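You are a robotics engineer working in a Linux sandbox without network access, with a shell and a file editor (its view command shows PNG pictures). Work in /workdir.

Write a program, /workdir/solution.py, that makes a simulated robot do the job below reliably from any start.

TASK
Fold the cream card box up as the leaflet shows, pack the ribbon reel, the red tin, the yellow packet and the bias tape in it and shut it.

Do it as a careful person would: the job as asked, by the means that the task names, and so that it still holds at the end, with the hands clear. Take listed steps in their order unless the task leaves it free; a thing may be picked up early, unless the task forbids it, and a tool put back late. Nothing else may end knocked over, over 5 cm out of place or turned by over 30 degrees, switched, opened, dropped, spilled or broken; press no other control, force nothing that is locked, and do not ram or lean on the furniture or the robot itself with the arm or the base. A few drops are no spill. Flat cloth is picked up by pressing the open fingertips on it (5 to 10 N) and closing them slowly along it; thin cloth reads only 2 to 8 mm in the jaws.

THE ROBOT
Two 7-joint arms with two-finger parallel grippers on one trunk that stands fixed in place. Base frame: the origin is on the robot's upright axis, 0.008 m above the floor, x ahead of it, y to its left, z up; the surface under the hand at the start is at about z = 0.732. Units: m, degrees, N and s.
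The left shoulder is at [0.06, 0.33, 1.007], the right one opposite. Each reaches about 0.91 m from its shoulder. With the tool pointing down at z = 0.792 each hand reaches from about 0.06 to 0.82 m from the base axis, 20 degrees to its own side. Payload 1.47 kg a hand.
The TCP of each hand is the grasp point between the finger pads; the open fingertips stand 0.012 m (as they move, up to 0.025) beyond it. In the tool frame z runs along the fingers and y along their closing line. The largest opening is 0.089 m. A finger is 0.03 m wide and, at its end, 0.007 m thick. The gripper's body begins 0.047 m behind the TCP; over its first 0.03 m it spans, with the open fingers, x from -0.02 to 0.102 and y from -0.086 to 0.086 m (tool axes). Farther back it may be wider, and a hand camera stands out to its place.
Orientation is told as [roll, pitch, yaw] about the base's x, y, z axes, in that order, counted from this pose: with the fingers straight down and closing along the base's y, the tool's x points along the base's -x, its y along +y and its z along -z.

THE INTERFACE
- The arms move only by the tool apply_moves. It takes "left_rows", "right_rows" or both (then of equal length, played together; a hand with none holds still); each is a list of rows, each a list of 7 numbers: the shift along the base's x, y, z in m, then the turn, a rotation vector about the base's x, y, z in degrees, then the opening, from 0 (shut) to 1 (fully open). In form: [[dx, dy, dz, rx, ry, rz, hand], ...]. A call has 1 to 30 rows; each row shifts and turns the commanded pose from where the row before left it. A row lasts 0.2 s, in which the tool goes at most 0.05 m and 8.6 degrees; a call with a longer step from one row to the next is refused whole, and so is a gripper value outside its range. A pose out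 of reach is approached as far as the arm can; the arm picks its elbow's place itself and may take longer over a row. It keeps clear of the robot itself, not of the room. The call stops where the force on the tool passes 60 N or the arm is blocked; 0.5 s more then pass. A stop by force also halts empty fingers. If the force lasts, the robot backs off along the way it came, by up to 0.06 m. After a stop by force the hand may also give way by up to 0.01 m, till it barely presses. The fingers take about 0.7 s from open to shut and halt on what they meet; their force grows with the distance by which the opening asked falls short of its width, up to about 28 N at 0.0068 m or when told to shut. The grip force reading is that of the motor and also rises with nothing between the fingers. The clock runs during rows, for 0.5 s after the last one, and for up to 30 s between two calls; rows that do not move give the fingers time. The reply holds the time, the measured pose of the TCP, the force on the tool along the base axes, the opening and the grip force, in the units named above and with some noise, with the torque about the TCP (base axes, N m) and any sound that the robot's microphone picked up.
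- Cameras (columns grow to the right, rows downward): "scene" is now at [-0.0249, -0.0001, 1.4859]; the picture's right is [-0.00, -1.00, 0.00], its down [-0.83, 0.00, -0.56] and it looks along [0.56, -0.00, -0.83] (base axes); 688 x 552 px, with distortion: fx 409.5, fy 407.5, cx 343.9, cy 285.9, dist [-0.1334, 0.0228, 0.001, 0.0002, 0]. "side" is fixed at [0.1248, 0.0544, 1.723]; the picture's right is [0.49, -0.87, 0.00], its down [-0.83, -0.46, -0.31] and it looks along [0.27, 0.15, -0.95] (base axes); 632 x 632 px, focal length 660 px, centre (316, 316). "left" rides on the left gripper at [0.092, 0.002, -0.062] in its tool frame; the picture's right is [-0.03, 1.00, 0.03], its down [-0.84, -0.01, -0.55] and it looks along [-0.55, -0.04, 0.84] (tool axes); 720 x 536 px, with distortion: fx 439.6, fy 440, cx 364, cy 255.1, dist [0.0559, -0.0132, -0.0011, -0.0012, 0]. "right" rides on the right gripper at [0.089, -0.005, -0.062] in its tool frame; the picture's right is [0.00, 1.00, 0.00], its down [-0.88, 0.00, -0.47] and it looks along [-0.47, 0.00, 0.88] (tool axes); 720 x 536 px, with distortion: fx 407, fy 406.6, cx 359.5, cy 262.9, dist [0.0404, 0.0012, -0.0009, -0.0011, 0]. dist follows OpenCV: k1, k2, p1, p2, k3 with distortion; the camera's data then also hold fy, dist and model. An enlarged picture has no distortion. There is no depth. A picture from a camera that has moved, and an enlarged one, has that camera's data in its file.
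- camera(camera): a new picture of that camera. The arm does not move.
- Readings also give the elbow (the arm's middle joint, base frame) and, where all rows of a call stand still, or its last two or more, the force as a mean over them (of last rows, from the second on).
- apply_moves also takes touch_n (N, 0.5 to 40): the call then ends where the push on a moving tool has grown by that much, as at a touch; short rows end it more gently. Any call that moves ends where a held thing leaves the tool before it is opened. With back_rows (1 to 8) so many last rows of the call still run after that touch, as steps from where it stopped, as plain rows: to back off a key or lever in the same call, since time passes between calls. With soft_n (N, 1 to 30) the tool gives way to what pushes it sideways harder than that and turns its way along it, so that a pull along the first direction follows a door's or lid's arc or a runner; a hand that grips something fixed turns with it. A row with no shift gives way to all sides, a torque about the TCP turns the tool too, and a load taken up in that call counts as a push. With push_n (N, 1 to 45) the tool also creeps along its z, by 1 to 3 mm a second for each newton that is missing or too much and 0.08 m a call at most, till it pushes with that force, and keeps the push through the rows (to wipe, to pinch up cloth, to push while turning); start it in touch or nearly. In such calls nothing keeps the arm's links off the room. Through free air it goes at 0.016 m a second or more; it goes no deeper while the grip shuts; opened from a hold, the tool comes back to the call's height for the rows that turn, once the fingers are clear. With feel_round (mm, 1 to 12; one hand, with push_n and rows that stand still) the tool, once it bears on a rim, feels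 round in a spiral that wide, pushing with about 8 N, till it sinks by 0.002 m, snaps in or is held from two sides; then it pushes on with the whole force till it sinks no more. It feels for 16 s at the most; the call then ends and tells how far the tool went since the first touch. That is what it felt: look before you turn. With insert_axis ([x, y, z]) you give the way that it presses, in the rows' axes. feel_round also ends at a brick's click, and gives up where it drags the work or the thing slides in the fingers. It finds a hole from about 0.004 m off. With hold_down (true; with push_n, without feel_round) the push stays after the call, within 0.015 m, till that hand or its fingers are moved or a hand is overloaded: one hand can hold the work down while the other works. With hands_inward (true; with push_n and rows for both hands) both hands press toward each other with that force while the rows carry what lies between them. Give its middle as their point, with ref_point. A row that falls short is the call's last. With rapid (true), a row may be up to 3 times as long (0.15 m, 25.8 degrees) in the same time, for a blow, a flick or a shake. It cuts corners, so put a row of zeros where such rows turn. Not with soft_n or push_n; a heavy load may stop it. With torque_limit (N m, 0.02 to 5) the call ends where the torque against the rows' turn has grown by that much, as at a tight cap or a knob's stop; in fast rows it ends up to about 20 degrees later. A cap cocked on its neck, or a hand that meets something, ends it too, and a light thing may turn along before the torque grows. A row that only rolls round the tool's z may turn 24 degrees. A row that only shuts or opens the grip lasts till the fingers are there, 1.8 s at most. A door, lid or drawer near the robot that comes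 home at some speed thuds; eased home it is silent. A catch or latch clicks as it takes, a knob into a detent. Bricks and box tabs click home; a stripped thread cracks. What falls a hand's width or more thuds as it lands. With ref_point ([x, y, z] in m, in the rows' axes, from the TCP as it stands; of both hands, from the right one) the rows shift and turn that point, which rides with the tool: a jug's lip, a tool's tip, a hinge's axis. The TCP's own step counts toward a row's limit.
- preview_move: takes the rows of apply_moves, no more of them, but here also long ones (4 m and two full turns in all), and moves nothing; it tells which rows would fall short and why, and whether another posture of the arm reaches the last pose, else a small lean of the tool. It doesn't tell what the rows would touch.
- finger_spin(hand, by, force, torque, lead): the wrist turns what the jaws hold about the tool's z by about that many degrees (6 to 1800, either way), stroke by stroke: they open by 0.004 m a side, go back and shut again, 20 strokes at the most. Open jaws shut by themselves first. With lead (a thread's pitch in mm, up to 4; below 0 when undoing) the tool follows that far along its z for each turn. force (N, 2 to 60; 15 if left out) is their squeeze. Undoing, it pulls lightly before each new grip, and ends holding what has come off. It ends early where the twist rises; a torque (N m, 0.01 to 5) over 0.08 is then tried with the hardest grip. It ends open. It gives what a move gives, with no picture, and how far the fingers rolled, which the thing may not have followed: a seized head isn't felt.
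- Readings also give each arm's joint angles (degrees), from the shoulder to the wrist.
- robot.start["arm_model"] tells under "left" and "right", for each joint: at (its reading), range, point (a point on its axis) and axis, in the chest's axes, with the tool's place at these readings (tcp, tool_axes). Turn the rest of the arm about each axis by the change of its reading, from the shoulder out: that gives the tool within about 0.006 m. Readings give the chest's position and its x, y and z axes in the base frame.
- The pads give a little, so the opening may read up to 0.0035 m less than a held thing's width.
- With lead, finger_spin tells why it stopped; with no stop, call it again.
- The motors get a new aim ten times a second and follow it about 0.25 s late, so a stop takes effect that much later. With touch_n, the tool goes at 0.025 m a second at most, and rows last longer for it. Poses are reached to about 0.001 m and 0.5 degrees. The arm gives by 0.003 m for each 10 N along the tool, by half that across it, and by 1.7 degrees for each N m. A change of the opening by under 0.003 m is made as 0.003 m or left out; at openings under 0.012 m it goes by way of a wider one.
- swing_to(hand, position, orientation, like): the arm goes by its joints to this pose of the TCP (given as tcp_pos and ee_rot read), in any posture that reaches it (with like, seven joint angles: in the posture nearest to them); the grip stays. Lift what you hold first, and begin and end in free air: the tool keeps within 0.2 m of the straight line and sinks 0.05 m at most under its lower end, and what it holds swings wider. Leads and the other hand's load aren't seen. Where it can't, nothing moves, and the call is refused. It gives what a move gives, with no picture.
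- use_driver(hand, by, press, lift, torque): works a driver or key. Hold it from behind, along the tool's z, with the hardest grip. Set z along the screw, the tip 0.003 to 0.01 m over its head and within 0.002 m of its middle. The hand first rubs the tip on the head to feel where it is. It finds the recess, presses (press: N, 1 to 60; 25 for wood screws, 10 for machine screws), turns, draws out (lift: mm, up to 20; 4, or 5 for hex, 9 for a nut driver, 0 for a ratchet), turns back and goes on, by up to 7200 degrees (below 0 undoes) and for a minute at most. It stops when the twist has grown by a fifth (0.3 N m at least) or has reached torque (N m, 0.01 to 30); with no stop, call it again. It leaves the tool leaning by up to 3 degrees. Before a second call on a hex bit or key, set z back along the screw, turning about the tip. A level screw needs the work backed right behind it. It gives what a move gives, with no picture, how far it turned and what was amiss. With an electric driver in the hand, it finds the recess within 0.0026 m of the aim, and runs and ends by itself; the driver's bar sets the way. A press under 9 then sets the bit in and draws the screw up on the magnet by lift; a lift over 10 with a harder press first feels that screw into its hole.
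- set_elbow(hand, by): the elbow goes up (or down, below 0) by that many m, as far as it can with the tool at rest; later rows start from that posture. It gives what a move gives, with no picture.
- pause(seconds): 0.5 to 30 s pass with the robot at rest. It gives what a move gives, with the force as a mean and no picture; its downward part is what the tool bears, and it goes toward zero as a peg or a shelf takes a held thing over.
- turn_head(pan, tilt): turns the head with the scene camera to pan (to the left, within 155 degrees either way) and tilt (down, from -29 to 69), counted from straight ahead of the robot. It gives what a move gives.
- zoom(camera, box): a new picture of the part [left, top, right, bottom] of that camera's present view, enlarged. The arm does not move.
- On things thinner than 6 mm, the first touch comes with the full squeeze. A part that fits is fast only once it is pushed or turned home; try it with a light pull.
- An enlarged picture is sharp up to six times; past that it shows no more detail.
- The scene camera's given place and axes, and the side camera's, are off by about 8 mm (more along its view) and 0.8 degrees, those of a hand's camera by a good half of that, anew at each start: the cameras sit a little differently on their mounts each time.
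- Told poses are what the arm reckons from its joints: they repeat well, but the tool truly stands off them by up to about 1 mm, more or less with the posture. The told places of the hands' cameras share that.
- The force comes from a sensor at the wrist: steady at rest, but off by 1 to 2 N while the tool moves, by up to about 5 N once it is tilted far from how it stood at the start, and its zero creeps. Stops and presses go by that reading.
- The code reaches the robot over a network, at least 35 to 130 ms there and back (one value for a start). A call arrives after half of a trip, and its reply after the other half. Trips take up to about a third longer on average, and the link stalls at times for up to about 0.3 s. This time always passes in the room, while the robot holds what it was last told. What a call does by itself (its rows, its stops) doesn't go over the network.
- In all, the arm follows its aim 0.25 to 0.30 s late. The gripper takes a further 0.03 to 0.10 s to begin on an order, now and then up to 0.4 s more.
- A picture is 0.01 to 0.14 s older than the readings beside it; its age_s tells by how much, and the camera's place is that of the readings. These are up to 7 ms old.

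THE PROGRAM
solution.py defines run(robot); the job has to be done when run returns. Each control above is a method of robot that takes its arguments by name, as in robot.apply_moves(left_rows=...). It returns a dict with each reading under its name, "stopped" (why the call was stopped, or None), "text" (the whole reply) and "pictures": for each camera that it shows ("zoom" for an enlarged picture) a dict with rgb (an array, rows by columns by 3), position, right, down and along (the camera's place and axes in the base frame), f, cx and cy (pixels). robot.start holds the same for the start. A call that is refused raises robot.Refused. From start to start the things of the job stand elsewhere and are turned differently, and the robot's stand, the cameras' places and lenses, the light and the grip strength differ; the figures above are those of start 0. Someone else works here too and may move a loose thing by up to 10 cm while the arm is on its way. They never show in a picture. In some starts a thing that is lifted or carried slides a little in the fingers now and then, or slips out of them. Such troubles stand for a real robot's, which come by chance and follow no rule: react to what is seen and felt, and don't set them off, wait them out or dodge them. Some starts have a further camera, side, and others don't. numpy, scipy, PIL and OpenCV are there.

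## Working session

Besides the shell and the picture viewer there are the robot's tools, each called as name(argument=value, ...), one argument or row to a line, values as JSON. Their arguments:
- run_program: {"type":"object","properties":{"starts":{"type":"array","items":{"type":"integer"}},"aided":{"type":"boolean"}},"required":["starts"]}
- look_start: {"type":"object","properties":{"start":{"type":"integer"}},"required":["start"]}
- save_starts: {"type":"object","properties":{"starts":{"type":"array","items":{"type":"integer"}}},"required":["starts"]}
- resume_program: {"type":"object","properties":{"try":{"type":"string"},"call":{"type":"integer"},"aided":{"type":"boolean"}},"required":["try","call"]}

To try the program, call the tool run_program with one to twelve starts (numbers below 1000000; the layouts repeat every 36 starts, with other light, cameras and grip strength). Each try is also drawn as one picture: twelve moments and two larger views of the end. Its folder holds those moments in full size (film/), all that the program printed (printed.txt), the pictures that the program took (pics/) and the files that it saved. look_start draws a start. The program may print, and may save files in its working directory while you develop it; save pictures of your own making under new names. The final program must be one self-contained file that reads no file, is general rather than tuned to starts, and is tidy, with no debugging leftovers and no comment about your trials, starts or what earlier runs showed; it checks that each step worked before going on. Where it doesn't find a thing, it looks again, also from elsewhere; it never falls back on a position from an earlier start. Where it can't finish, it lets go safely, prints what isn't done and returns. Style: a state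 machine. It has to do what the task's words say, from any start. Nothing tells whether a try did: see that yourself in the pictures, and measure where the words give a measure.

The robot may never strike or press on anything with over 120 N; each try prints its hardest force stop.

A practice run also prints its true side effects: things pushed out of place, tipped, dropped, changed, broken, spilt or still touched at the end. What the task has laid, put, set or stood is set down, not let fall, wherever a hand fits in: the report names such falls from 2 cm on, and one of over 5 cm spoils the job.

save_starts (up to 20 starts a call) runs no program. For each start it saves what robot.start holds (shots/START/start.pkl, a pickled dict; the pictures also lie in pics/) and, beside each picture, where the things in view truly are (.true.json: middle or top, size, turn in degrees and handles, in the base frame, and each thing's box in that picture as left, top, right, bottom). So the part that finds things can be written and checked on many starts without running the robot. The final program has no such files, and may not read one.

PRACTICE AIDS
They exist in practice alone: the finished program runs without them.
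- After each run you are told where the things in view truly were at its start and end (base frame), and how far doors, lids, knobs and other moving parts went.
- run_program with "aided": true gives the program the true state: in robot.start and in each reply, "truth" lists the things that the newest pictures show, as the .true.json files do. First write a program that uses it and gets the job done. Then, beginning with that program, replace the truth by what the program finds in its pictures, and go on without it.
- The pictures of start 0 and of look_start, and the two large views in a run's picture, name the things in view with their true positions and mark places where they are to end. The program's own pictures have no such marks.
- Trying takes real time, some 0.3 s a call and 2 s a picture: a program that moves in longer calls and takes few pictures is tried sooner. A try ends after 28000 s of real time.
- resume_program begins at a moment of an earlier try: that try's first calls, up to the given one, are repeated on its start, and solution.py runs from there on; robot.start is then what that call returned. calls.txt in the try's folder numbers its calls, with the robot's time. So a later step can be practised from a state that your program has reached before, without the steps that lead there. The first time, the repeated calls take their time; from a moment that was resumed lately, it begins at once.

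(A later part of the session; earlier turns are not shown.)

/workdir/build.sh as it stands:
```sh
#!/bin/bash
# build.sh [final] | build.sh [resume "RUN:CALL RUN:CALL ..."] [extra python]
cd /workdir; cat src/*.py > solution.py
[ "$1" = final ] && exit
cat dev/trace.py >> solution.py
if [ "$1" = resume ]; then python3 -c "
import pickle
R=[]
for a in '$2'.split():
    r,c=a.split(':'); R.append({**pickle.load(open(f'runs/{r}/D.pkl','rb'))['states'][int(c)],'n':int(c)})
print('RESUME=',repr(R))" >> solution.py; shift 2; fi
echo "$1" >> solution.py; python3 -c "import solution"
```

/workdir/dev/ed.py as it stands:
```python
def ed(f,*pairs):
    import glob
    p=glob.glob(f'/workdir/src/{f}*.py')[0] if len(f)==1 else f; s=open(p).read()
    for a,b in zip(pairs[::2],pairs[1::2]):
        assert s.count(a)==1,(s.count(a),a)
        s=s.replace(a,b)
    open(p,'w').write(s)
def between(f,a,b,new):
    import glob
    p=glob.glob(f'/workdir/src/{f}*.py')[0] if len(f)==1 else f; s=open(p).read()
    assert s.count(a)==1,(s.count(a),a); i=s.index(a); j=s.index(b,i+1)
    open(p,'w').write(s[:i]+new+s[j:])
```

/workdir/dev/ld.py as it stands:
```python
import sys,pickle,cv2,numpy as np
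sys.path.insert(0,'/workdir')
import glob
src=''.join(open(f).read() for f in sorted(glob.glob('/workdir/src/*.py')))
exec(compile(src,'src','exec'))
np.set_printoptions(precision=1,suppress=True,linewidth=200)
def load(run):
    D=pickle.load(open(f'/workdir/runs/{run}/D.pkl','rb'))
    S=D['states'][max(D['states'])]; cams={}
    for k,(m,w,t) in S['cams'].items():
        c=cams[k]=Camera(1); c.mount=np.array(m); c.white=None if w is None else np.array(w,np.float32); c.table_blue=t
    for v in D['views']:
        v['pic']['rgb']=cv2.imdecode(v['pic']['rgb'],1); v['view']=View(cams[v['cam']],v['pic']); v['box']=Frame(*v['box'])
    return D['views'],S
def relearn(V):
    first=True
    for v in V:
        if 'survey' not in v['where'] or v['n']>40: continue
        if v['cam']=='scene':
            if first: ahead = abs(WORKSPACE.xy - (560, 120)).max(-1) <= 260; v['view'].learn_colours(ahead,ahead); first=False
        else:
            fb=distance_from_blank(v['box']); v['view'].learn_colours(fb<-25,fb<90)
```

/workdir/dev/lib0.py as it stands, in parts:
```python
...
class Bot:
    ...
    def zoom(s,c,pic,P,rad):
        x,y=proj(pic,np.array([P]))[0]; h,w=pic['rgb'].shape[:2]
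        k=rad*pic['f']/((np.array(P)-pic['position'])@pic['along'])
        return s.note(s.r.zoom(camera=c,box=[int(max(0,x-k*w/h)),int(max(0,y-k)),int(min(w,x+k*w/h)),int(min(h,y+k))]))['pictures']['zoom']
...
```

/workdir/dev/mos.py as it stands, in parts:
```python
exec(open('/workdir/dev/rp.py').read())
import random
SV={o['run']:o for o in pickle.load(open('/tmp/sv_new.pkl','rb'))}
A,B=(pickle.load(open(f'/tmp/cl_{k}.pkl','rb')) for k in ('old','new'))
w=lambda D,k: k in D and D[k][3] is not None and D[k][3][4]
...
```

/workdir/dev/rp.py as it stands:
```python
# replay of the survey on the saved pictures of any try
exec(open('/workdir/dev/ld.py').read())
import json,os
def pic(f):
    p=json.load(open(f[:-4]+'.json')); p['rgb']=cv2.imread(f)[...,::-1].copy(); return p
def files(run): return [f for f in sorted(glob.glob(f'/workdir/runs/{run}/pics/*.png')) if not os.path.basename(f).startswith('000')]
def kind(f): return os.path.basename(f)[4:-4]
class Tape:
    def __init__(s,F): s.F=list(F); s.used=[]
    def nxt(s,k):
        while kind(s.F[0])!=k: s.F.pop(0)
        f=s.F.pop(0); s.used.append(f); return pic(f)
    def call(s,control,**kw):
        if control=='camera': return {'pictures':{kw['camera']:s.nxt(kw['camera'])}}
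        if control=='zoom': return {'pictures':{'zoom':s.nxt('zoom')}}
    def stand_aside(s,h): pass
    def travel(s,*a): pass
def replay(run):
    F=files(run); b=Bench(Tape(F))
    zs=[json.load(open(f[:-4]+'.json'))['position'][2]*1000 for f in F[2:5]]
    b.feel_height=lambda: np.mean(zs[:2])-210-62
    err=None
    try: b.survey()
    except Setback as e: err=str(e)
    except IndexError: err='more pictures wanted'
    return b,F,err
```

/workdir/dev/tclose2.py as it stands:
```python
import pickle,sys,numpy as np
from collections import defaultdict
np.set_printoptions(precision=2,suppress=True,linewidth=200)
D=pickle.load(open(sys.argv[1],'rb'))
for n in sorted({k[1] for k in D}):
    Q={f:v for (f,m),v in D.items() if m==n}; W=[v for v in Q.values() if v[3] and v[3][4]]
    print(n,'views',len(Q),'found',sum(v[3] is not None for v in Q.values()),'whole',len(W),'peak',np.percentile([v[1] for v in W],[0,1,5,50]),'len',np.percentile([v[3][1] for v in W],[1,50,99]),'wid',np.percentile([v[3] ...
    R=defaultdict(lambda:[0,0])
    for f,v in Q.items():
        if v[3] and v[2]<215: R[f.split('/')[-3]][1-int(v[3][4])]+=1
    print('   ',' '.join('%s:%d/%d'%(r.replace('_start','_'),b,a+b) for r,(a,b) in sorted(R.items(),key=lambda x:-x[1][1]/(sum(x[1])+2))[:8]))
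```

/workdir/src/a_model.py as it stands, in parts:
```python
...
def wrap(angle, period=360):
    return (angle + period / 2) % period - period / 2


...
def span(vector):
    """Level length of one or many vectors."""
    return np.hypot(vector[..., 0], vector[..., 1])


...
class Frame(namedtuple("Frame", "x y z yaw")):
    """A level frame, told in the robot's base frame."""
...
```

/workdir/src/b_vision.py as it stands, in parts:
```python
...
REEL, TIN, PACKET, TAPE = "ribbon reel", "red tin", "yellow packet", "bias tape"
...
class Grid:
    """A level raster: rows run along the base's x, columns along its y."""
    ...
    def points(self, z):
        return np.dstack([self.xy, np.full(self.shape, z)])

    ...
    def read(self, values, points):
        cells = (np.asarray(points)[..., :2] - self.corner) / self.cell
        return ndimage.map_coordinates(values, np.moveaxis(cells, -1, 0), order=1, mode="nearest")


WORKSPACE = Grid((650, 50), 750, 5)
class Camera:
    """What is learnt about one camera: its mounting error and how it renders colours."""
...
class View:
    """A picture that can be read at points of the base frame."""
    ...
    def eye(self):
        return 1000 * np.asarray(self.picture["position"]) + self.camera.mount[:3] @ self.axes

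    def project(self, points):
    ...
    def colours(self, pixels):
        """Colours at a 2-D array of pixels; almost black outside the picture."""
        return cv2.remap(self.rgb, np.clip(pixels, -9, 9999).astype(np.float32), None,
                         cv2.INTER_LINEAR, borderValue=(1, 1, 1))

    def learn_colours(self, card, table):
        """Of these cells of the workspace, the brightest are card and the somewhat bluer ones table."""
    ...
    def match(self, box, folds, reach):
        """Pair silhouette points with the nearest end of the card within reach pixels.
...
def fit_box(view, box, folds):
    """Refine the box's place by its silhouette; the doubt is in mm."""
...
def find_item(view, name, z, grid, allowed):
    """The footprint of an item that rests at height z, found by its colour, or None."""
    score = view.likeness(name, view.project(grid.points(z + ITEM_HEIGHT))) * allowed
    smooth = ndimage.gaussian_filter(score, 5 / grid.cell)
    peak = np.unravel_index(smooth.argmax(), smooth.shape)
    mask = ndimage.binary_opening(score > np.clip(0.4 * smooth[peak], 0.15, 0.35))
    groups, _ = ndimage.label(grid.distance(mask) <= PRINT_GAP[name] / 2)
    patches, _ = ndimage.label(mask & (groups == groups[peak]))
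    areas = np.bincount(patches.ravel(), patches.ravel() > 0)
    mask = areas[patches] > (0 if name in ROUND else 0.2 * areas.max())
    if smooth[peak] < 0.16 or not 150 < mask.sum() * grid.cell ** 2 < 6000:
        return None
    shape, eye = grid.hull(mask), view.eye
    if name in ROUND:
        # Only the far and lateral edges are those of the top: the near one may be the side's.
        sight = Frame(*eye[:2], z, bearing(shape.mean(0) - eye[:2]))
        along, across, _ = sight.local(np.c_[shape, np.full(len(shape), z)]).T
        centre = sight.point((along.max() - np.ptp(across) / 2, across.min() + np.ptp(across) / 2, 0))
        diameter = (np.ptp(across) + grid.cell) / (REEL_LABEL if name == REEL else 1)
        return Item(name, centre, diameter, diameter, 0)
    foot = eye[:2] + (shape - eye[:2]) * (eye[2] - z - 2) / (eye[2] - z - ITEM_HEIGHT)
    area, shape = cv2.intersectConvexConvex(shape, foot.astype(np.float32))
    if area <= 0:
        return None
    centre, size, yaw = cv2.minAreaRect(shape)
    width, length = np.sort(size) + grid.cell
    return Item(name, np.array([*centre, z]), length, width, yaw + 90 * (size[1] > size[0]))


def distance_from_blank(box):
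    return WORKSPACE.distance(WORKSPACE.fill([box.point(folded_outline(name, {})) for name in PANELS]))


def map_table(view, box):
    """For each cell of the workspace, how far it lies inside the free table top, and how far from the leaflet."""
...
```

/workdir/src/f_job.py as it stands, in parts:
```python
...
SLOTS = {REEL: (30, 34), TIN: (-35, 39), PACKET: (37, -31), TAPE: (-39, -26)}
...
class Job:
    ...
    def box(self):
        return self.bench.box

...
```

View /workdir/m.png

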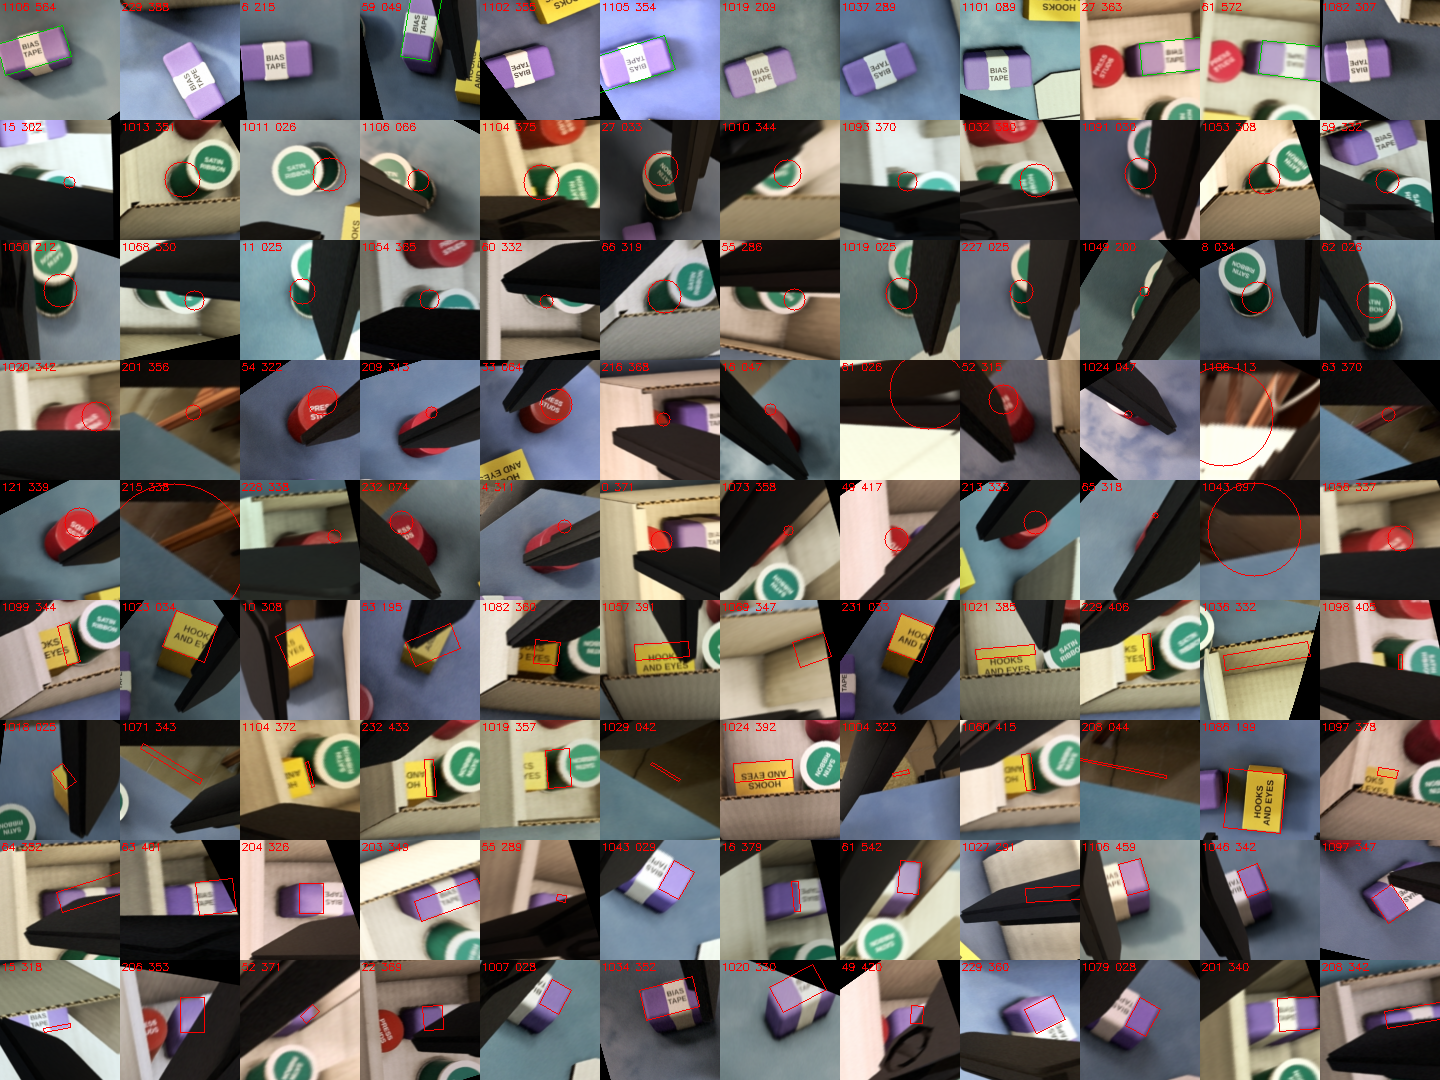

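```bash
cd /workdir && cat > dev/mkhover.py <<'EOF'
# hover views (item right under the fingers) with their reference measure
exec(open('/workdir/dev/mos.py').read().split("if __name__")[0])
H={}
for k in sorted(B):
    if not w(B,k) or B[k][2]>215: continue
    f,n=k; p=json.load(open(f[:-4]+'.json')); eye=1000*np.array(p['position']); al=np.array(p['along']); under=eye[:2]+90*al[:2]/np.linalg.norm(al[:2])
    if np.linalg.norm(B[k][3][0][:2]-under)<25: H[f.split('/')[-3],n]=(f,B[k][3])
pickle.dump(H,open('/tmp/hover.pkl','wb')); print(len(H))
EOF
python3 dev/mkhover.py
cat > dev/stress.py <<'EOF'
exec(open('/workdir/dev/rp.py').read())
from multiprocessing import Pool
cv2.setNumThreads(1)
SV={o['run']:o for o in pickle.load(open('/tmp/sv_new.pkl','rb'))}; H=pickle.load(open('/tmp/hover.pkl','rb'))
CASES=dict(none=(0,0,1,0),warm=(.08,-.1,1,0),cool=(-.08,.1,1,0),mag=(.05,.05,1,0),green=(-.05,-.05,1,0),over=(0,0,1.25,0),under=(0,0,.6,0),haze=(0,0,.8,50))
def one(key):
    run,n=key; f,ref=H[key]; o=SV[run]; P=pic(f); res=[]; g=Grid(np.round(ref[0]),110,1); al=WORKSPACE.read(o['room'].astype(float),g.xy)>-5
    for dr,db,gain,lift in CASES.values():
        c=Camera(1); c.mount,c.white,c.table_blue=o['cams']['right']
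        v=View(c,{**P,'rgb':np.clip(P['rgb']*(gain*np.exp([dr,0,db])).astype(np.float32)+lift*c.white/c.white.mean(),0,255)})
        it=find_item(v,n,o['box'][2],g,al)
        res.append(1 if not(it and it.whole) else 2 if span(it.centre-ref[0])>4 or abs(wrap(it.yaw-ref[3],180))>8 else 0)
    return res
K=list(H)
with Pool(2) as p: R=np.array(p.map(one,K,8))
pickle.dump((K,R),open('/tmp/stress.pkl','wb'))
for n in SLOTS:
    r=R[[k[1]==n for k in K]]; print('%-14s'%n,len(r),' '.join('%s %d/%d'%(c,(r[:,i]==1).sum(),(r[:,i]==2).sum()) for i,c in enumerate(CASES)))
EOF
export OMP_NUM_THREADS=1 OPENBLAS_NUM_THREADS=1; time python3 dev/stress.py
```

```text
708
ribbon reel    176 none 0/0 warm 0/0 cool 0/0 mag 0/0 green 0/0 over 0/0 under 0/3 haze 0/0
red tin        178 none 0/0 warm 0/0 cool 0/0 mag 0/0 green 0/0 over 0/0 under 0/0 haze 0/0
yellow packet  176 none 0/0 warm 0/0 cool 0/0 mag 0/0 green 0/0 over 0/0 under 0/0 haze 0/0
bias tape      178 none 0/0 warm 2/1 cool 0/0 mag 1/0 green 0/0 over 0/1 under 0/0 haze 0/0
real	0m46.467s
user	1m22.326s
sys	0m7.715s
```

```bash
cd /workdir && python3 - <<'EOF'
import pickle
K,R=pickle.load(open('/tmp/stress.pkl','rb'))
for k,r in zip(K,R):
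    if r.any(): print(k,r)
exec(open('/workdir/dev/ed.py').read())
ed('b','smooth = ndimage.gaussian_filter(score, 5 / grid.cell)','smooth = ndimage.gaussian_filter(score, (9 if name == REEL else 5) / grid.cell)')
EOF
export OMP_NUM_THREADS=1 OPENBLAS_NUM_THREADS=1; python3 dev/stress.py | head -1; cp /tmp/cl_new.pkl /tmp/cl_mid.pkl; python3 dev/tclose.py /tmp/sv_new.pkl /tmp/cl_reel.pkl reel; python3 dev/tclose2.py /tmp/cl_reel.pkl
cat > dev/tscene.py <<'EOF'
# the head's item spotting on the survey pictures, under stress
exec(open('/workdir/dev/stress.py').read().split('def one')[0])
def one(run):
    o=SV[run]; P=pic(files(run)[0]); res=[]; box=Frame(*o['box']); g=Grid((550,0),500,2)
    for dr,db,gain,lift in CASES.values():
        c=Camera(1); c.mount,w,_=o['cams']['scene']
        v=View(c,{**P,'rgb':np.clip(P['rgb']*(gain*np.exp([dr,0,db])).astype(np.float32)+lift*w/w.mean(),0,255)}); e=''
        try:
            ahead = abs(WORKSPACE.xy - (560, 120)).max(-1) <= 260; v.learn_colours(ahead,ahead)
            if fit_box(v,box,{}).match.share<.3: e+='B'
            room,obst=map_table(v,box); near=span(WORKSPACE.xy-(520,0))<330
            if (((room>0)!=(o['room']>0))&near).sum()>500: e+='M'
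            for n in SLOTS:
                it=find_item(v,n,box.z,g,WORKSPACE.read(room,g.xy)>-5)
                if not it or span(it.centre-o['items'][n])>30: e+=n.split()[1][:2]+('?' if it else '-')
        except Setback as s: e+='S'
        res.append(e)
    return res
CASES={k:CASES[k] for k in sys.argv[1].split(',')}
with Pool(2) as p: R=p.map(one,list(SV),2)
for i,c in enumerate(CASES):
    bad=['%s:%s'%(k.split('start')[1],r[i]) for k,r in zip(SV,R) if r[i]]; print(c,len(bad),' '.join(bad[:25]))
EOF
time python3 dev/tscene.py none,over,under,haze
```

```text
('076_start56', 'bias tape') [0 0 0 0 0 2 0 0]
('115_start1009', 'ribbon reel') [0 0 0 0 0 0 2 0]
('135_start1045', 'ribbon reel') [0 0 0 0 0 0 2 0]
('138_start1081', 'ribbon reel') [0 0 0 0 0 0 2 0]
('143_start1089', 'bias tape') [0 2 0 0 0 0 0 0]
('145_start1105', 'bias tape') [0 1 0 1 0 0 0 0]
('145_start1106', 'bias tape') [0 1 0 0 0 0 0 0]
ribbon reel    176 none 4/0 warm 10/0 cool 7/0 mag 15/0 green 0/0 over 6/0 under 7/3 haze 3/0
ribbon reel views 2313 found 2113 whole 2043 peak [0.27 0.45 0.53 0.66] len [45.32 51.11 57.28] wid [45.32 51.11 57.28]
    067_15:2/4 113_227:2/4 143_1090:2/4 075_10:2/5 143_1091:2/5 113_231:2/6 116_1013:2/6 064_27:2/7
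none 0 
over 10 54:ta- 61:Mre-ti-pa-ta? 213:ti?pa- 1020:BS 1023:re- 1024:re- 1028:Mre-ti-pa-ta- 1101:Mre-ti-pa-ta- 1105:M 1106:Mti-
under 0 
haze 1 213:ti-
real	1m43.137s
user	3m5.687s
sys	0m15.181s
```

```bash
cd /workdir && python3 - <<'EOF'
exec(open('/workdir/dev/ed.py').read())
ed('b','''    peak = np.unravel_index(smooth.argmax(), smooth.shape)
    mask = ndimage.binary_opening(score > np.clip(0.4 * smooth[peak], 0.15, 0.35))
''','''    mask = ndimage.binary_opening(score > np.clip(0.4 * smooth.max(), 0.15, 0.35))
    peak = np.unravel_index((smooth * mask).argmax(), smooth.shape)
''')
EOF
export OMP_NUM_THREADS=1 OPENBLAS_NUM_THREADS=1; python3 dev/stress.py
cat > /tmp/a.py <<'EOF'
exec(open('/workdir/dev/stress.py').read().split('def one')[0])
E=[]
for run,o in SV.items():
    c=Camera(1); c.mount,c.white,c.table_blue=o['cams']['scene']; F=files(run); box=Frame(*o['box']); fb=distance_from_blank(box); r=[]
    for f in F[:2]:
        v=View(c,pic(f)); rgb=v.colours(v.project(WORKSPACE.points(box.z))); m=(o['room']>15)&(fb>15)&(rgb.max(-1)>5)
        for p in o['items'].values(): m&=span(WORKSPACE.xy-p[:2])>55
        r+=[np.percentile(rgb[m][:,0],98),np.median(rgb[m&(fb<60)][:,0])]
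    E.append((r[0],run.split('start')[1],r[3]/r[1]))
E.sort(reverse=True); print([(int(a),b) for a,b,c in E[:14]],np.percentile([e[0] for e in E],[50,90]),'zoom/scene',100*np.percentile([e[2] for e in E],[0,50,100]))
T=[]
for s in '54 61 213 1020 1023 1028 1101 1106'.split():
    run=next(r for r in SV if r.endswith('start'+s)); o=SV[run]; c=Camera(1); c.mount=o['cams']['scene'][0]; P=pic(files(run)[0]); v=View(c,{**P,'rgb':np.clip(P['rgb']*1.25,0,255)})
    T.append(np.clip(v.colours(v.project(Grid((560,50),449,2.5).points(o['box'][2])))-10,0,255).astype(np.uint8)[::-1,::-1,::-1][40:-40])
cv2.imwrite('m.png',np.vstack([np.hstack(T[:4]),np.hstack(T[4:])]))
EOF
python3 /tmp/a.py
```

```text
ribbon reel    176 none 0/0 warm 0/0 cool 0/0 mag 0/0 green 0/0 over 0/0 under 0/3 haze 0/0
red tin        178 none 0/0 warm 0/0 cool 0/0 mag 0/0 green 0/0 over 0/0 under 0/0 haze 0/0
yellow packet  176 none 0/0 warm 0/0 cool 0/0 mag 0/0 green 0/0 over 0/0 under 0/0 haze 0/0
bias tape      178 none 0/0 warm 2/1 cool 0/0 mag 1/0 green 0/0 over 0/1 under 0/0 haze 0/0
[(233, '1101'), (212, '61'), (195, '56'), (190, '33'), (188, '21'), (187, '1072'), (185, '1035'), (185, '1016'), (185, '1068'), (182, '1011'), (182, '1020'), (177, '1028'), (177, '1'), (177, '214')] [136.  174.2] zoom/scene [ 72.5  92.7 104.8]
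```

View /workdir/m.png

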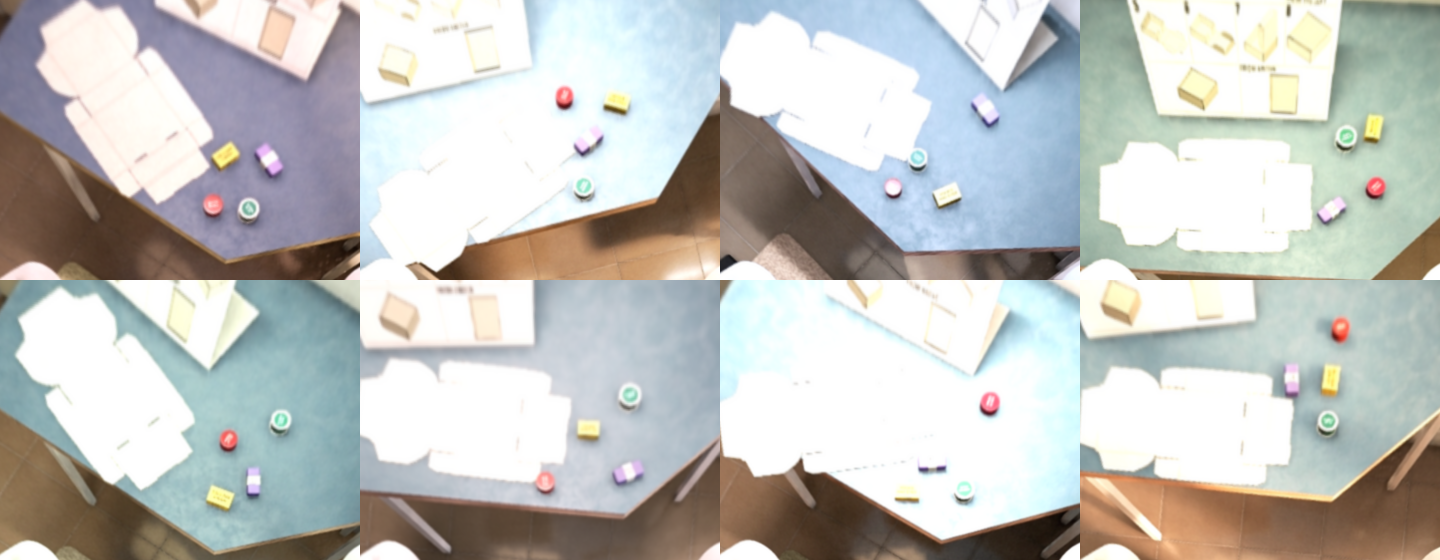

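```bash
cd /workdir && ./build.sh "
def _z(b,view,cam):
    px=view.project(b.box.point([45*heading(a) for a in range(0,360,30)]))
    c=np.clip([px.min(0),px.max(0)],0,view.rgb.shape[1::-1]).astype(int)
    z=b.arms.call('zoom',camera=cam,box=c.ravel().tolist())['pictures']['zoom']['rgb']
    print('ZOOM',cam,c.ravel(),z.shape,np.median(view.picture['rgb'][c[0,1]:c[1,1],c[0,0]:c[1,0]].reshape(-1,3),0),np.median(z.reshape(-1,3),0))
_vf=Bench.view_from; _cu=Bench.close_up
def vf(s,h,*a):
    v=_vf(s,h,*a)
    try: _z(s,v,h)
    except Setback as e: print('ZOOM',h,e)
    return v
def cu(s,scene,*a): _z(s,scene,SCENE); return _cu(s,scene,*a)
Bench.view_from=vf; Bench.close_up=cu; STOP='place_blank'
"
```

```text
(no output)
```

run_program(
  starts=[1101,1106,1020,54],
  aided=true,
)

```text
start 1101: the program ran to its end; ended at 41 s after 22 calls; force stops 0; side effects: none; picture: runs/155_start1101/film.png
truly, at the start (base frame, m): cream card box middle [0.576, 0.167, 0.738], turned 8.0 degrees; ribbon reel middle [0.377, -0.109, 0.746], turned -82.0 degrees; cream card box inside top [0.576, 0.168, 0.74], turned 8.0 degrees; red tin middle [0.591, -0.174, 0.745], turned -18.0 degrees; yellow packet middle [0.375, 0.031, 0.744], turned -92.0 degrees; bias tape middle [0.446, -0.031, 0.746], turned 94.0 degrees; cream card box left back ear middle [0.45, 0.258, 0.738], turned to 0.0 degrees (shut 90.0, open 0.0); cream card box back wall middle [0.562, 0.274, 0.738], turned to -0.0 degrees (shut 90.0, open 0.0); cream card box left side middle [0.464, 0.152, 0.738], turned to -0.0 degrees (shut 90.0, open 0.0); cream card box left lid wing middle [0.446, 0.366, 0.738], turned to 0.0 degrees (shut 90.0, open 0.0); cream card box lid middle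 [0.548, 0.376, 0.738], turned to -0.0 degrees (shut 90.0, open 0.0); cream card box right back ear middle [0.674, 0.288, 0.738], turned to 0.0 degrees (shut 90.0, open 0.0); cream card box left front ear middle [0.478, 0.045, 0.738], turned to -0.0 degrees (shut 90.0, open 0.0); cream card box right lid wing middle [0.649, 0.393, 0.738], turned to 0.0 degrees (shut 90.0, open 0.0); cream card box lid flap middle [0.535, 0.473, 0.738], turned to 0.0 degrees (shut 90.0, open 0.0); cream card box front wall middle [0.591, 0.059, 0.738], turned to -0.0 degrees (shut 90.0, open 0.0)
truly, at the end (base frame, m): cream card box middle [0.576, 0.167, 0.738], turned 8.0 degrees; ribbon reel middle [0.377, -0.109, 0.746], turned -82.0 degrees; cream card box inside top [0.576, 0.168, 0.74], turned 8.0 degrees; red tin middle [0.591, -0.174, 0.745], turned -18.0 degrees; yellow packet middle [0.375, 0.031, 0.744], turned -92.0 degrees; bias tape middle [0.446, -0.031, 0.746], turned 94.0 degrees; cream card box wall top middle [0.595, 0.03, 0.738], turned to 0.0 degrees (shut 90.0, open 0.0); cream card box inner wall middle [0.598, 0.0, 0.738], turned to 0.0 degrees (shut 90.0, open 0.0); cream card box back wall middle [0.562, 0.274, 0.738], turned to 0.0 degrees (shut 90.0, open 0.0); cream card box front wall middle [0.591, 0.059, 0.738], turned to -0.0 degrees (shut 90.0, open 0.0); cream card box left back ear middle [0.45, 0.258, 0.738], turned to 0.0 degrees (shut 90.0, open 0.0); cream card box lid middle [0.548, 0.376, 0.738], turned to -0.0 degrees (shut 90.0, open 0.0); cream card box left front ear middle [0.478, 0.045, 0.738], turned to -0.0 degrees (shut 90.0, open 0.0); cream card box left lid wing middle [0.446, 0.366, 0.738], turned to -0.0 degrees (shut 90.0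, open 0.0); cream card box right front ear middle [0.702, 0.075, 0.738], turned to -0.0 degrees (shut 90.0, open 0.0); cream card box right back ear middle [0.674, 0.288, 0.738], turned to 0.0 degrees (shut 90.0, open 0.0)
truly, parts that move: cream card box left back ear turns from 90 (shut) to 0 (open) degrees: 0 at the start, 0 to 0 on the way, 0 at the end; cream card box back wall turns from 90 (shut) to 0 (open) degrees: -0 at the start, -0 to -0 on the way, 0 at the end; cream card box left side turns from 90 (shut) to 0 (open) degrees: -0 at the start, -0 to -0 on the way, 0 at the end; cream card box left lid wing turns from 90 (shut) to 0 (open) degrees: 0 at the start, 0 to 0 on the way, -0 at the end; cream card box lid turns from 90 (shut) to 0 (open) degrees: -0 at the start, -0 to -0 on the way, -0 at the end; cream card box right back ear turns from 90 (shut) to 0 (open) degrees: 0 at the start, 0 to 0 on the way, 0 at the end; cream card box left front ear turns from 90 (shut) to 0 (open) degrees: -0 at the start, -0 to -0 on the way, -0 at the end; cream card box right lid wing turns from 90 (shut) to 0 (open) degrees: 0 at the start, 0 to 0 on the way, -0 at the end

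start 1106: the program ran to its end; ended at 37 s after 20 calls; force stops 0; side effects: none; picture: runs/155_start1106/film.png
truly, at the start (base frame, m): cream card box middle [0.54, 0.165, 0.741], turned -4.0 degrees; ribbon reel middle [0.541, -0.118, 0.75], turned 85.0 degrees; cream card box inside top [0.54, 0.166, 0.742], turned -4.0 degrees; red tin middle [0.773, -0.149, 0.749], turned 110.0 degrees; yellow packet middle [0.65, -0.126, 0.749], turned -8.0 degrees; bias tape middle [0.649, -0.03, 0.749], turned -177.0 degrees; cream card box left side middle [0.427, 0.173, 0.741], turned to -0.0 degrees (shut 90.0, open 0.0); cream card box left back ear middle [0.435, 0.28, 0.741], turned to 0.0 degrees (shut 90.0, open 0.0); cream card box left front ear middle [0.419, 0.065, 0.741], turned to -0.0 degrees (shut 90.0, open 0.0); cream card box back wall middle [0.548, 0.273, 0.741], turned to -0.0 degrees (shut 90.0, open 0.0); cream card box front wall middle [0.532, 0.057, 0.741], turned to -0.0 degrees (shut 90.0, open 0.0); cream card box wall top middle [0.53, 0.027, 0.741], turned to -0.0 degrees (shut 90.0, open 0.0); cream card box inner wall middle [0.528, -0.002, 0.741], turned to -0.0 degrees (shut 90.0, open 0.0); cream card box left lid wing middle [0.453, 0.386, 0.741], turned to 0.0 degrees (shut 90.0, open 0.0); cream card box right side middle [0.653, 0.157, 0.741], turned to -0.0 degrees (shut 90.0, open 0.0); cream card box lid middle [0.555, 0.375, 0.741], turned to 0.0 degrees (shut 90.0, open 0.0)
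truly, at the end (base frame, m): cream card box middle [0.541, 0.164, 0.741], turned -4.0 degrees; ribbon reel middle [0.541, -0.118, 0.75], turned 85.0 degrees; cream card box inside top [0.541, 0.166, 0.742], turned -4.0 degrees; red tin middle [0.773, -0.149, 0.749], turned 110.0 degrees; yellow packet middle [0.65, -0.126, 0.749], turned -8.0 degrees; bias tape middle [0.649, -0.03, 0.749], turned -177.0 degrees; cream card box back wall middle [0.549, 0.272, 0.741], turned to -0.0 degrees (shut 90.0, open 0.0); cream card box wall top middle [0.531, 0.026, 0.741], turned to -0.0 degrees (shut 90.0, open 0.0); cream card box inner wall middle [0.529, -0.003, 0.741], turned to -0.0 degrees (shut 90.0, open 0.0); cream card box front wall middle [0.533, 0.056, 0.741], turned to 0.0 degrees (shut 90.0, open 0.0); cream card box lid middle [0.556, 0.375, 0.741], turned to 0.0 degrees (shut 90.0, open 0.0); cream card box left back ear middle [0.436, 0.28, 0.741], turned to 0.0 degrees (shut 90.0, open 0.0); cream card box left front ear middle [0.42, 0.065, 0.741], turned to 0.0 degrees (shut 90.0, open 0.0); cream card box left lid wing middle [0.454, 0.386, 0.741], turned to 0.0 degrees (shut 90.0, open 0.0); cream card box right back ear middle [0.661, 0.263, 0.741], turned to 0.0 degrees (shut 90.0, open 0.0); cream card box right lid wing middle [0.658, 0.371, 0.741], turned to 0.0 degrees (shut 90.0, open 0.0)
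truly, parts that move: cream card box left side turns from 90 (shut) to 0 (open) degrees: -0 at the start, -0 to -0 on the way, 0 at the end; cream card box left back ear turns from 90 (shut) to 0 (open) degrees: 0 at the start, 0 to 0 on the way, 0 at the end; cream card box left front ear turns from 90 (shut) to 0 (open) degrees: -0 at the start, -0 to -0 on the way, 0 at the end; cream card box back wall turns from 90 (shut) to 0 (open) degrees: -0 at the start, -0 to -0 on the way, -0 at the end; cream card box front wall turns from 90 (shut) to 0 (open) degrees: -0 at the start, -0 to -0 on the way, 0 at the end; cream card box wall top turns from 90 (shut) to 0 (open) degrees: -0 at the start, -0 to -0 on the way, -0 at the end; cream card box inner wall turns from 90 (shut) to 0 (open) degrees: -0 at the start, -0 to -0 on the way, -0 at the end; cream card box left lid wing turns from 90 (shut) to 0 (open) degrees: 0 at the start, 0 to 0 on the way, 0 at the end

start 1020: the program ran to its end; ended at 43 s after 22 calls; force stops 0; side effects: none; picture: runs/155_start1020/film.png
truly, at the start (base frame, m): cream card box middle [0.416, 0.115, 0.733], turned -1.0 degrees; ribbon reel middle [0.551, -0.164, 0.741], turned -68.0 degrees; cream card box inside top [0.416, 0.117, 0.734], turned -1.0 degrees; red tin middle [0.431, -0.237, 0.74], turned -45.0 degrees; yellow packet middle [0.578, -0.232, 0.74], turned -11.0 degrees; bias tape middle [0.377, -0.128, 0.74], turned 127.0 degrees; cream card box front wall middle [0.414, 0.007, 0.733], turned to -0.0 degrees (shut 90.0, open 0.0); cream card box left side middle [0.303, 0.118, 0.733], turned to -0.0 degrees (shut 90.0, open 0.0); cream card box wall top middle [0.413, -0.023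, 0.733], turned to -0.0 degrees (shut 90.0, open 0.0); cream card box left front ear middle [0.301, 0.01, 0.733], turned to -0.0 degrees (shut 90.0, open 0.0); cream card box inner wall middle [0.413, -0.052, 0.733], turned to -0.0 degrees (shut 90.0, open 0.0); cream card box right side middle [0.529, 0.113, 0.733], turned to -0.0 degrees (shut 90.0, open 0.0); cream card box right front ear middle [0.527, 0.006, 0.733], turned to -0.0 degrees (shut 90.0, open 0.0); cream card box back wall middle [0.418, 0.224, 0.733], turned to -0.0 degrees (shut 90.0, open 0.0); cream card box left back ear middle [0.305, 0.225, 0.733], turned to 0.0 degrees (shut 90.0, open 0.0); cream card box right back ear middle [0.531, 0.221, 0.733], turned to 0.0 degrees (shut 90.0, open 0.0)
truly, at the end (base frame, m): cream card box middle [0.417, 0.115, 0.733], turned -1.0 degrees; ribbon reel middle [0.551, -0.164, 0.741], turned -68.0 degrees; cream card box inside top [0.417, 0.117, 0.734], turned -1.0 degrees; red tin middle [0.431, -0.237, 0.74], turned -45.0 degrees; yellow packet middle [0.578, -0.232, 0.74], turned -11.0 degrees; bias tape middle [0.377, -0.128, 0.74], turned 127.0 degrees; cream card box wall top middle [0.415, -0.023, 0.733], turned to -0.0 degrees (shut 90.0, open 0.0); cream card box inner wall middle [0.414, -0.053, 0.733], turned to -0.0 degrees (shut 90.0, open 0.0); cream card box front wall middle [0.415, 0.007, 0.733], turned to 0.0 degrees (shut 90.0, open 0.0); cream card box back wall middle [0.419, 0.223, 0.733], turned to 0.0 degrees (shut 90.0, open 0.0); cream card box lid middle [0.421, 0.326, 0.733], turned to -0.0 degrees (shut 90.0, open 0.0); cream card box left back ear middle [0.306, 0.225, 0.733], turned to 0.0 degrees (shut 90.0, open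 0.0); cream card box left front ear middle [0.302, 0.01, 0.733], turned to 0.0 degrees (shut 90.0, open 0.0); cream card box left lid wing middle [0.319, 0.331, 0.733], turned to 0.0 degrees (shut 90.0, open 0.0); cream card box right front ear middle [0.528, 0.005, 0.733], turned to 0.0 degrees (shut 90.0, open 0.0); cream card box right back ear middle [0.532, 0.22, 0.733], turned to 0.0 degrees (shut 90.0, open 0.0)
truly, parts that move: cream card box front wall turns from 90 (shut) to 0 (open) degrees: -0 at the start, -0 to -0 on the way, 0 at the end; cream card box left side turns from 90 (shut) to 0 (open) degrees: -0 at the start, -0 to -0 on the way, 0 at the end; cream card box wall top turns from 90 (shut) to 0 (open) degrees: -0 at the start, -0 to -0 on the way, -0 at the end; cream card box left front ear turns from 90 (shut) to 0 (open) degrees: -0 at the start, -0 to -0 on the way, 0 at the end; cream card box inner wall turns from 90 (shut) to 0 (open) degrees: -0 at the start, -0 to -0 on the way, -0 at the end; cream card box right side turns from 90 (shut) to 0 (open) degrees: -0 at the start, -0 to -0 on the way, 0 at the end; cream card box right front ear turns from 90 (shut) to 0 (open) degrees: -0 at the start, -0 to -0 on the way, 0 at the end; cream card box back wall turns from 90 (shut) to 0 (open) degrees: -0 at the start, -0 to -0 on the way, 0 at the end

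start 54: the program ran to its end; ended at 48 s after 23 calls; force stops 0; side effects: none; picture: runs/155_start54/film.png
truly, at the start (base frame, m): cream card box middle [0.6, 0.151, 0.742], turned -55.0 degrees; ribbon reel middle [0.377, -0.12, 0.751], turned 32.0 degrees; cream card box inside top [0.602, 0.152, 0.744], turned -55.0 degrees; red tin middle [0.389, -0.033, 0.75], turned 97.0 degrees; yellow packet middle [0.511, -0.064, 0.749], turned 126.0 degrees; bias tape middle [0.501, -0.171, 0.75], turned -145.0 degrees; cream card box left front ear middle [0.447, 0.181, 0.742], turned to -0.0 degrees (shut 90.0, open 0.0); cream card box left side middle [0.535, 0.243, 0.742], turned to -0.0 degrees (shut 90.0, open 0.0); cream card box right front ear middle [0.578, -0.003, 0.742], turned to -0.0 degrees (shut 90.0, open 0.0); cream card box front wall middle [0.512, 0.088, 0.742], turned to -0.0 degrees (shut 90.0, open 0.0); cream card box wall top middle [0.488, 0.071, 0.742], turned to -0.0 degrees (shut 90.0, open 0.0); cream card box inner wall middle [0.464, 0.054, 0.742], turned to -0.0 degrees (shut 90.0, open 0.0); cream card box left back ear middle [0.622, 0.305, 0.742], turned to 0.0 degrees (shut 90.0, open 0.0); cream card box back wall middle [0.688, 0.214, 0.742], turned to -0.0 degrees (shut 90.0, open 0.0); cream card box right side middle [0.666, 0.059, 0.742], turned to -0.0 degrees (shut 90.0, open 0.0)
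truly, at the end (base frame, m): cream card box middle [0.601, 0.151, 0.742], turned -55.0 degrees; ribbon reel middle [0.377, -0.12, 0.751], turned 32.0 degrees; cream card box inside top [0.602, 0.152, 0.744], turned -55.0 degrees; red tin middle [0.389, -0.033, 0.75], turned 97.0 degrees; yellow packet middle [0.511, -0.064, 0.749], turned 126.0 degrees; bias tape middle [0.501, -0.171, 0.75], turned -145.0 degrees; cream card box wall top middle [0.488, 0.071, 0.742], turned to -0.0 degrees (shut 90.0, open 0.0); cream card box front wall middle [0.512, 0.088, 0.742], turned to 0.0 degrees (shut 90.0, open 0.0); cream card box inner wall middle [0.464, 0.054, 0.742], turned to -0.0 degrees (shut 90.0, open 0.0); cream card box back wall middle [0.689, 0.214, 0.742], turned to -0.0 degrees (shut 90.0, open 0.0); cream card box lid middle [0.773, 0.274, 0.742], turned to 0.0 degrees (shut 90.0, open 0.0); cream card box left front ear middle [0.447, 0.181, 0.742], turned to 0.0 degrees (shut 90.0, open 0.0); cream card box left lid wing middle [0.716, 0.359, 0.742], turned to 0.0 degrees (shut 90.0, open 0.0); cream card box left back ear middle [0.623, 0.305, 0.742], turned to 0.0 degrees (shut 90.0, open 0.0); cream card box right front ear middle [0.578, -0.003, 0.742], turned to 0.0 degrees (shut 90.0, open 0.0); cream card box right lid wing middle [0.835, 0.192, 0.742], turned to 0.0 degrees (shut 90.0, open 0.0)
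truly, parts that move: cream card box left front ear turns from 90 (shut) to 0 (open) degrees: -0 at the start, -0 to -0 on the way, 0 at the end; cream card box left side turns from 90 (shut) to 0 (open) degrees: -0 at the start, -0 to -0 on the way, 0 at the end; cream card box right front ear turns from 90 (shut) to 0 (open) degrees: -0 at the start, -0 to -0 on the way, 0 at the end; cream card box front wall turns from 90 (shut) to 0 (open) degrees: -0 at the start, -0 to -0 on the way, 0 at the end; cream card box wall top turns from 90 (shut) to 0 (open) degrees: -0 at the start, -0 to -0 on the way, -0 at the end; cream card box inner wall turns from 90 (shut) to 0 (open) degrees: -0 at the start, -0 to -0 on the way, -0 at the end; cream card box left back ear turns from 90 (shut) to 0 (open) degrees: 0 at the start, 0 to 0 on the way, 0 at the end; cream card box back wall turns from 90 (shut) to 0 (open) degrees: -0 at the start, -0 to -0 on the way, -0 at the end
```

```bash
cd /workdir && cp bak/final_v4.py solution.py; grep -H "ZOOM\|Setback" runs/146_*/log.txt | cut -c15-200
```

```text
grep: runs/146_*/log.txt: No such file or directory
```

```bash
cd /workdir && grep -H "ZOOM\|Setback" runs/155_*/log.txt | cut -c15-200; python3 - <<'EOF'
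from PIL import Image,ImageDraw
import glob
M=Image.new('RGB',(1440,560))
for i,s in enumerate((1101,1106,1020,54)):
    Z=sorted(glob.glob(f'runs/155_start{s}/pics/*zoom.png')); R=sorted(glob.glob(f'runs/155_start{s}/pics/*right.png'))
    M.paste(Image.open(Z[1]).resize((360,280)),(360*i,0)); M.paste(Image.open(R[1]).resize((360,280)),(360*i,280))
M.save('m.png')
EOF
```

```text
1020/log.txt:ZOOM scene [255 274 293 307] (548, 688, 3) [255. 255. 223.] [231. 219. 178.]
1020/log.txt:ZOOM right [283 270 396 355] (540, 720, 3) [226. 220. 204.] [226. 218. 183.]
1020/log.txt:ZOOM left [320   0 479  44] (540, 720, 3) [237. 221. 198.] [207. 199. 168.]
1020/log.txt:ZOOM left [335 306 434 386] (540, 720, 3) [228. 213. 191.] [227. 219. 186.]
1101/log.txt:ZOOM scene [261 233 298 262] (548, 688, 3) [255. 255. 255.] [255. 243. 226.]
1101/log.txt:ZOOM right [259 314 359 390] (540, 720, 3) [201. 209. 185.] [199. 183. 168.]
1101/log.txt:ZOOM left [358   0 523  37] (540, 720, 3) [218. 211. 207.] [230. 211. 190.]
1101/log.txt:ZOOM left [354 295 450 370] (540, 720, 3) [229. 221. 216.] [231. 211. 191.]
1106/log.txt:ZOOM scene [295 281 328 308] (548, 688, 3) [255. 245. 220.] [240. 218. 187.]
1106/log.txt:ZOOM right [290 251 379 319] (540, 720, 3) [255. 255. 231.] [255. 241. 206.]
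1106/log.txt:ZOOM left zoom was refused: the box must be [left, top, right, bottom]
1106/log.txt:ZOOM left [347 253 438 325] (540, 720, 3) [239. 240. 228.] [226. 209. 182.]
54/log.txt:ZOOM scene [348 274 375 295] (548, 688, 3) [228. 202. 196.] [197. 171. 161.]
54/log.txt:ZOOM right [343 308 440 382] (540, 720, 3) [175. 174. 169.] [191. 176. 173.]
54/log.txt:ZOOM left [379   0 567   1] (540, 720, 3) [246. 227. 216.] [174. 156. 148.]
54/log.txt:ZOOM left [362 273 455 345] (540, 720, 3) [223. 209. 199.] [191. 175. 170.]
```

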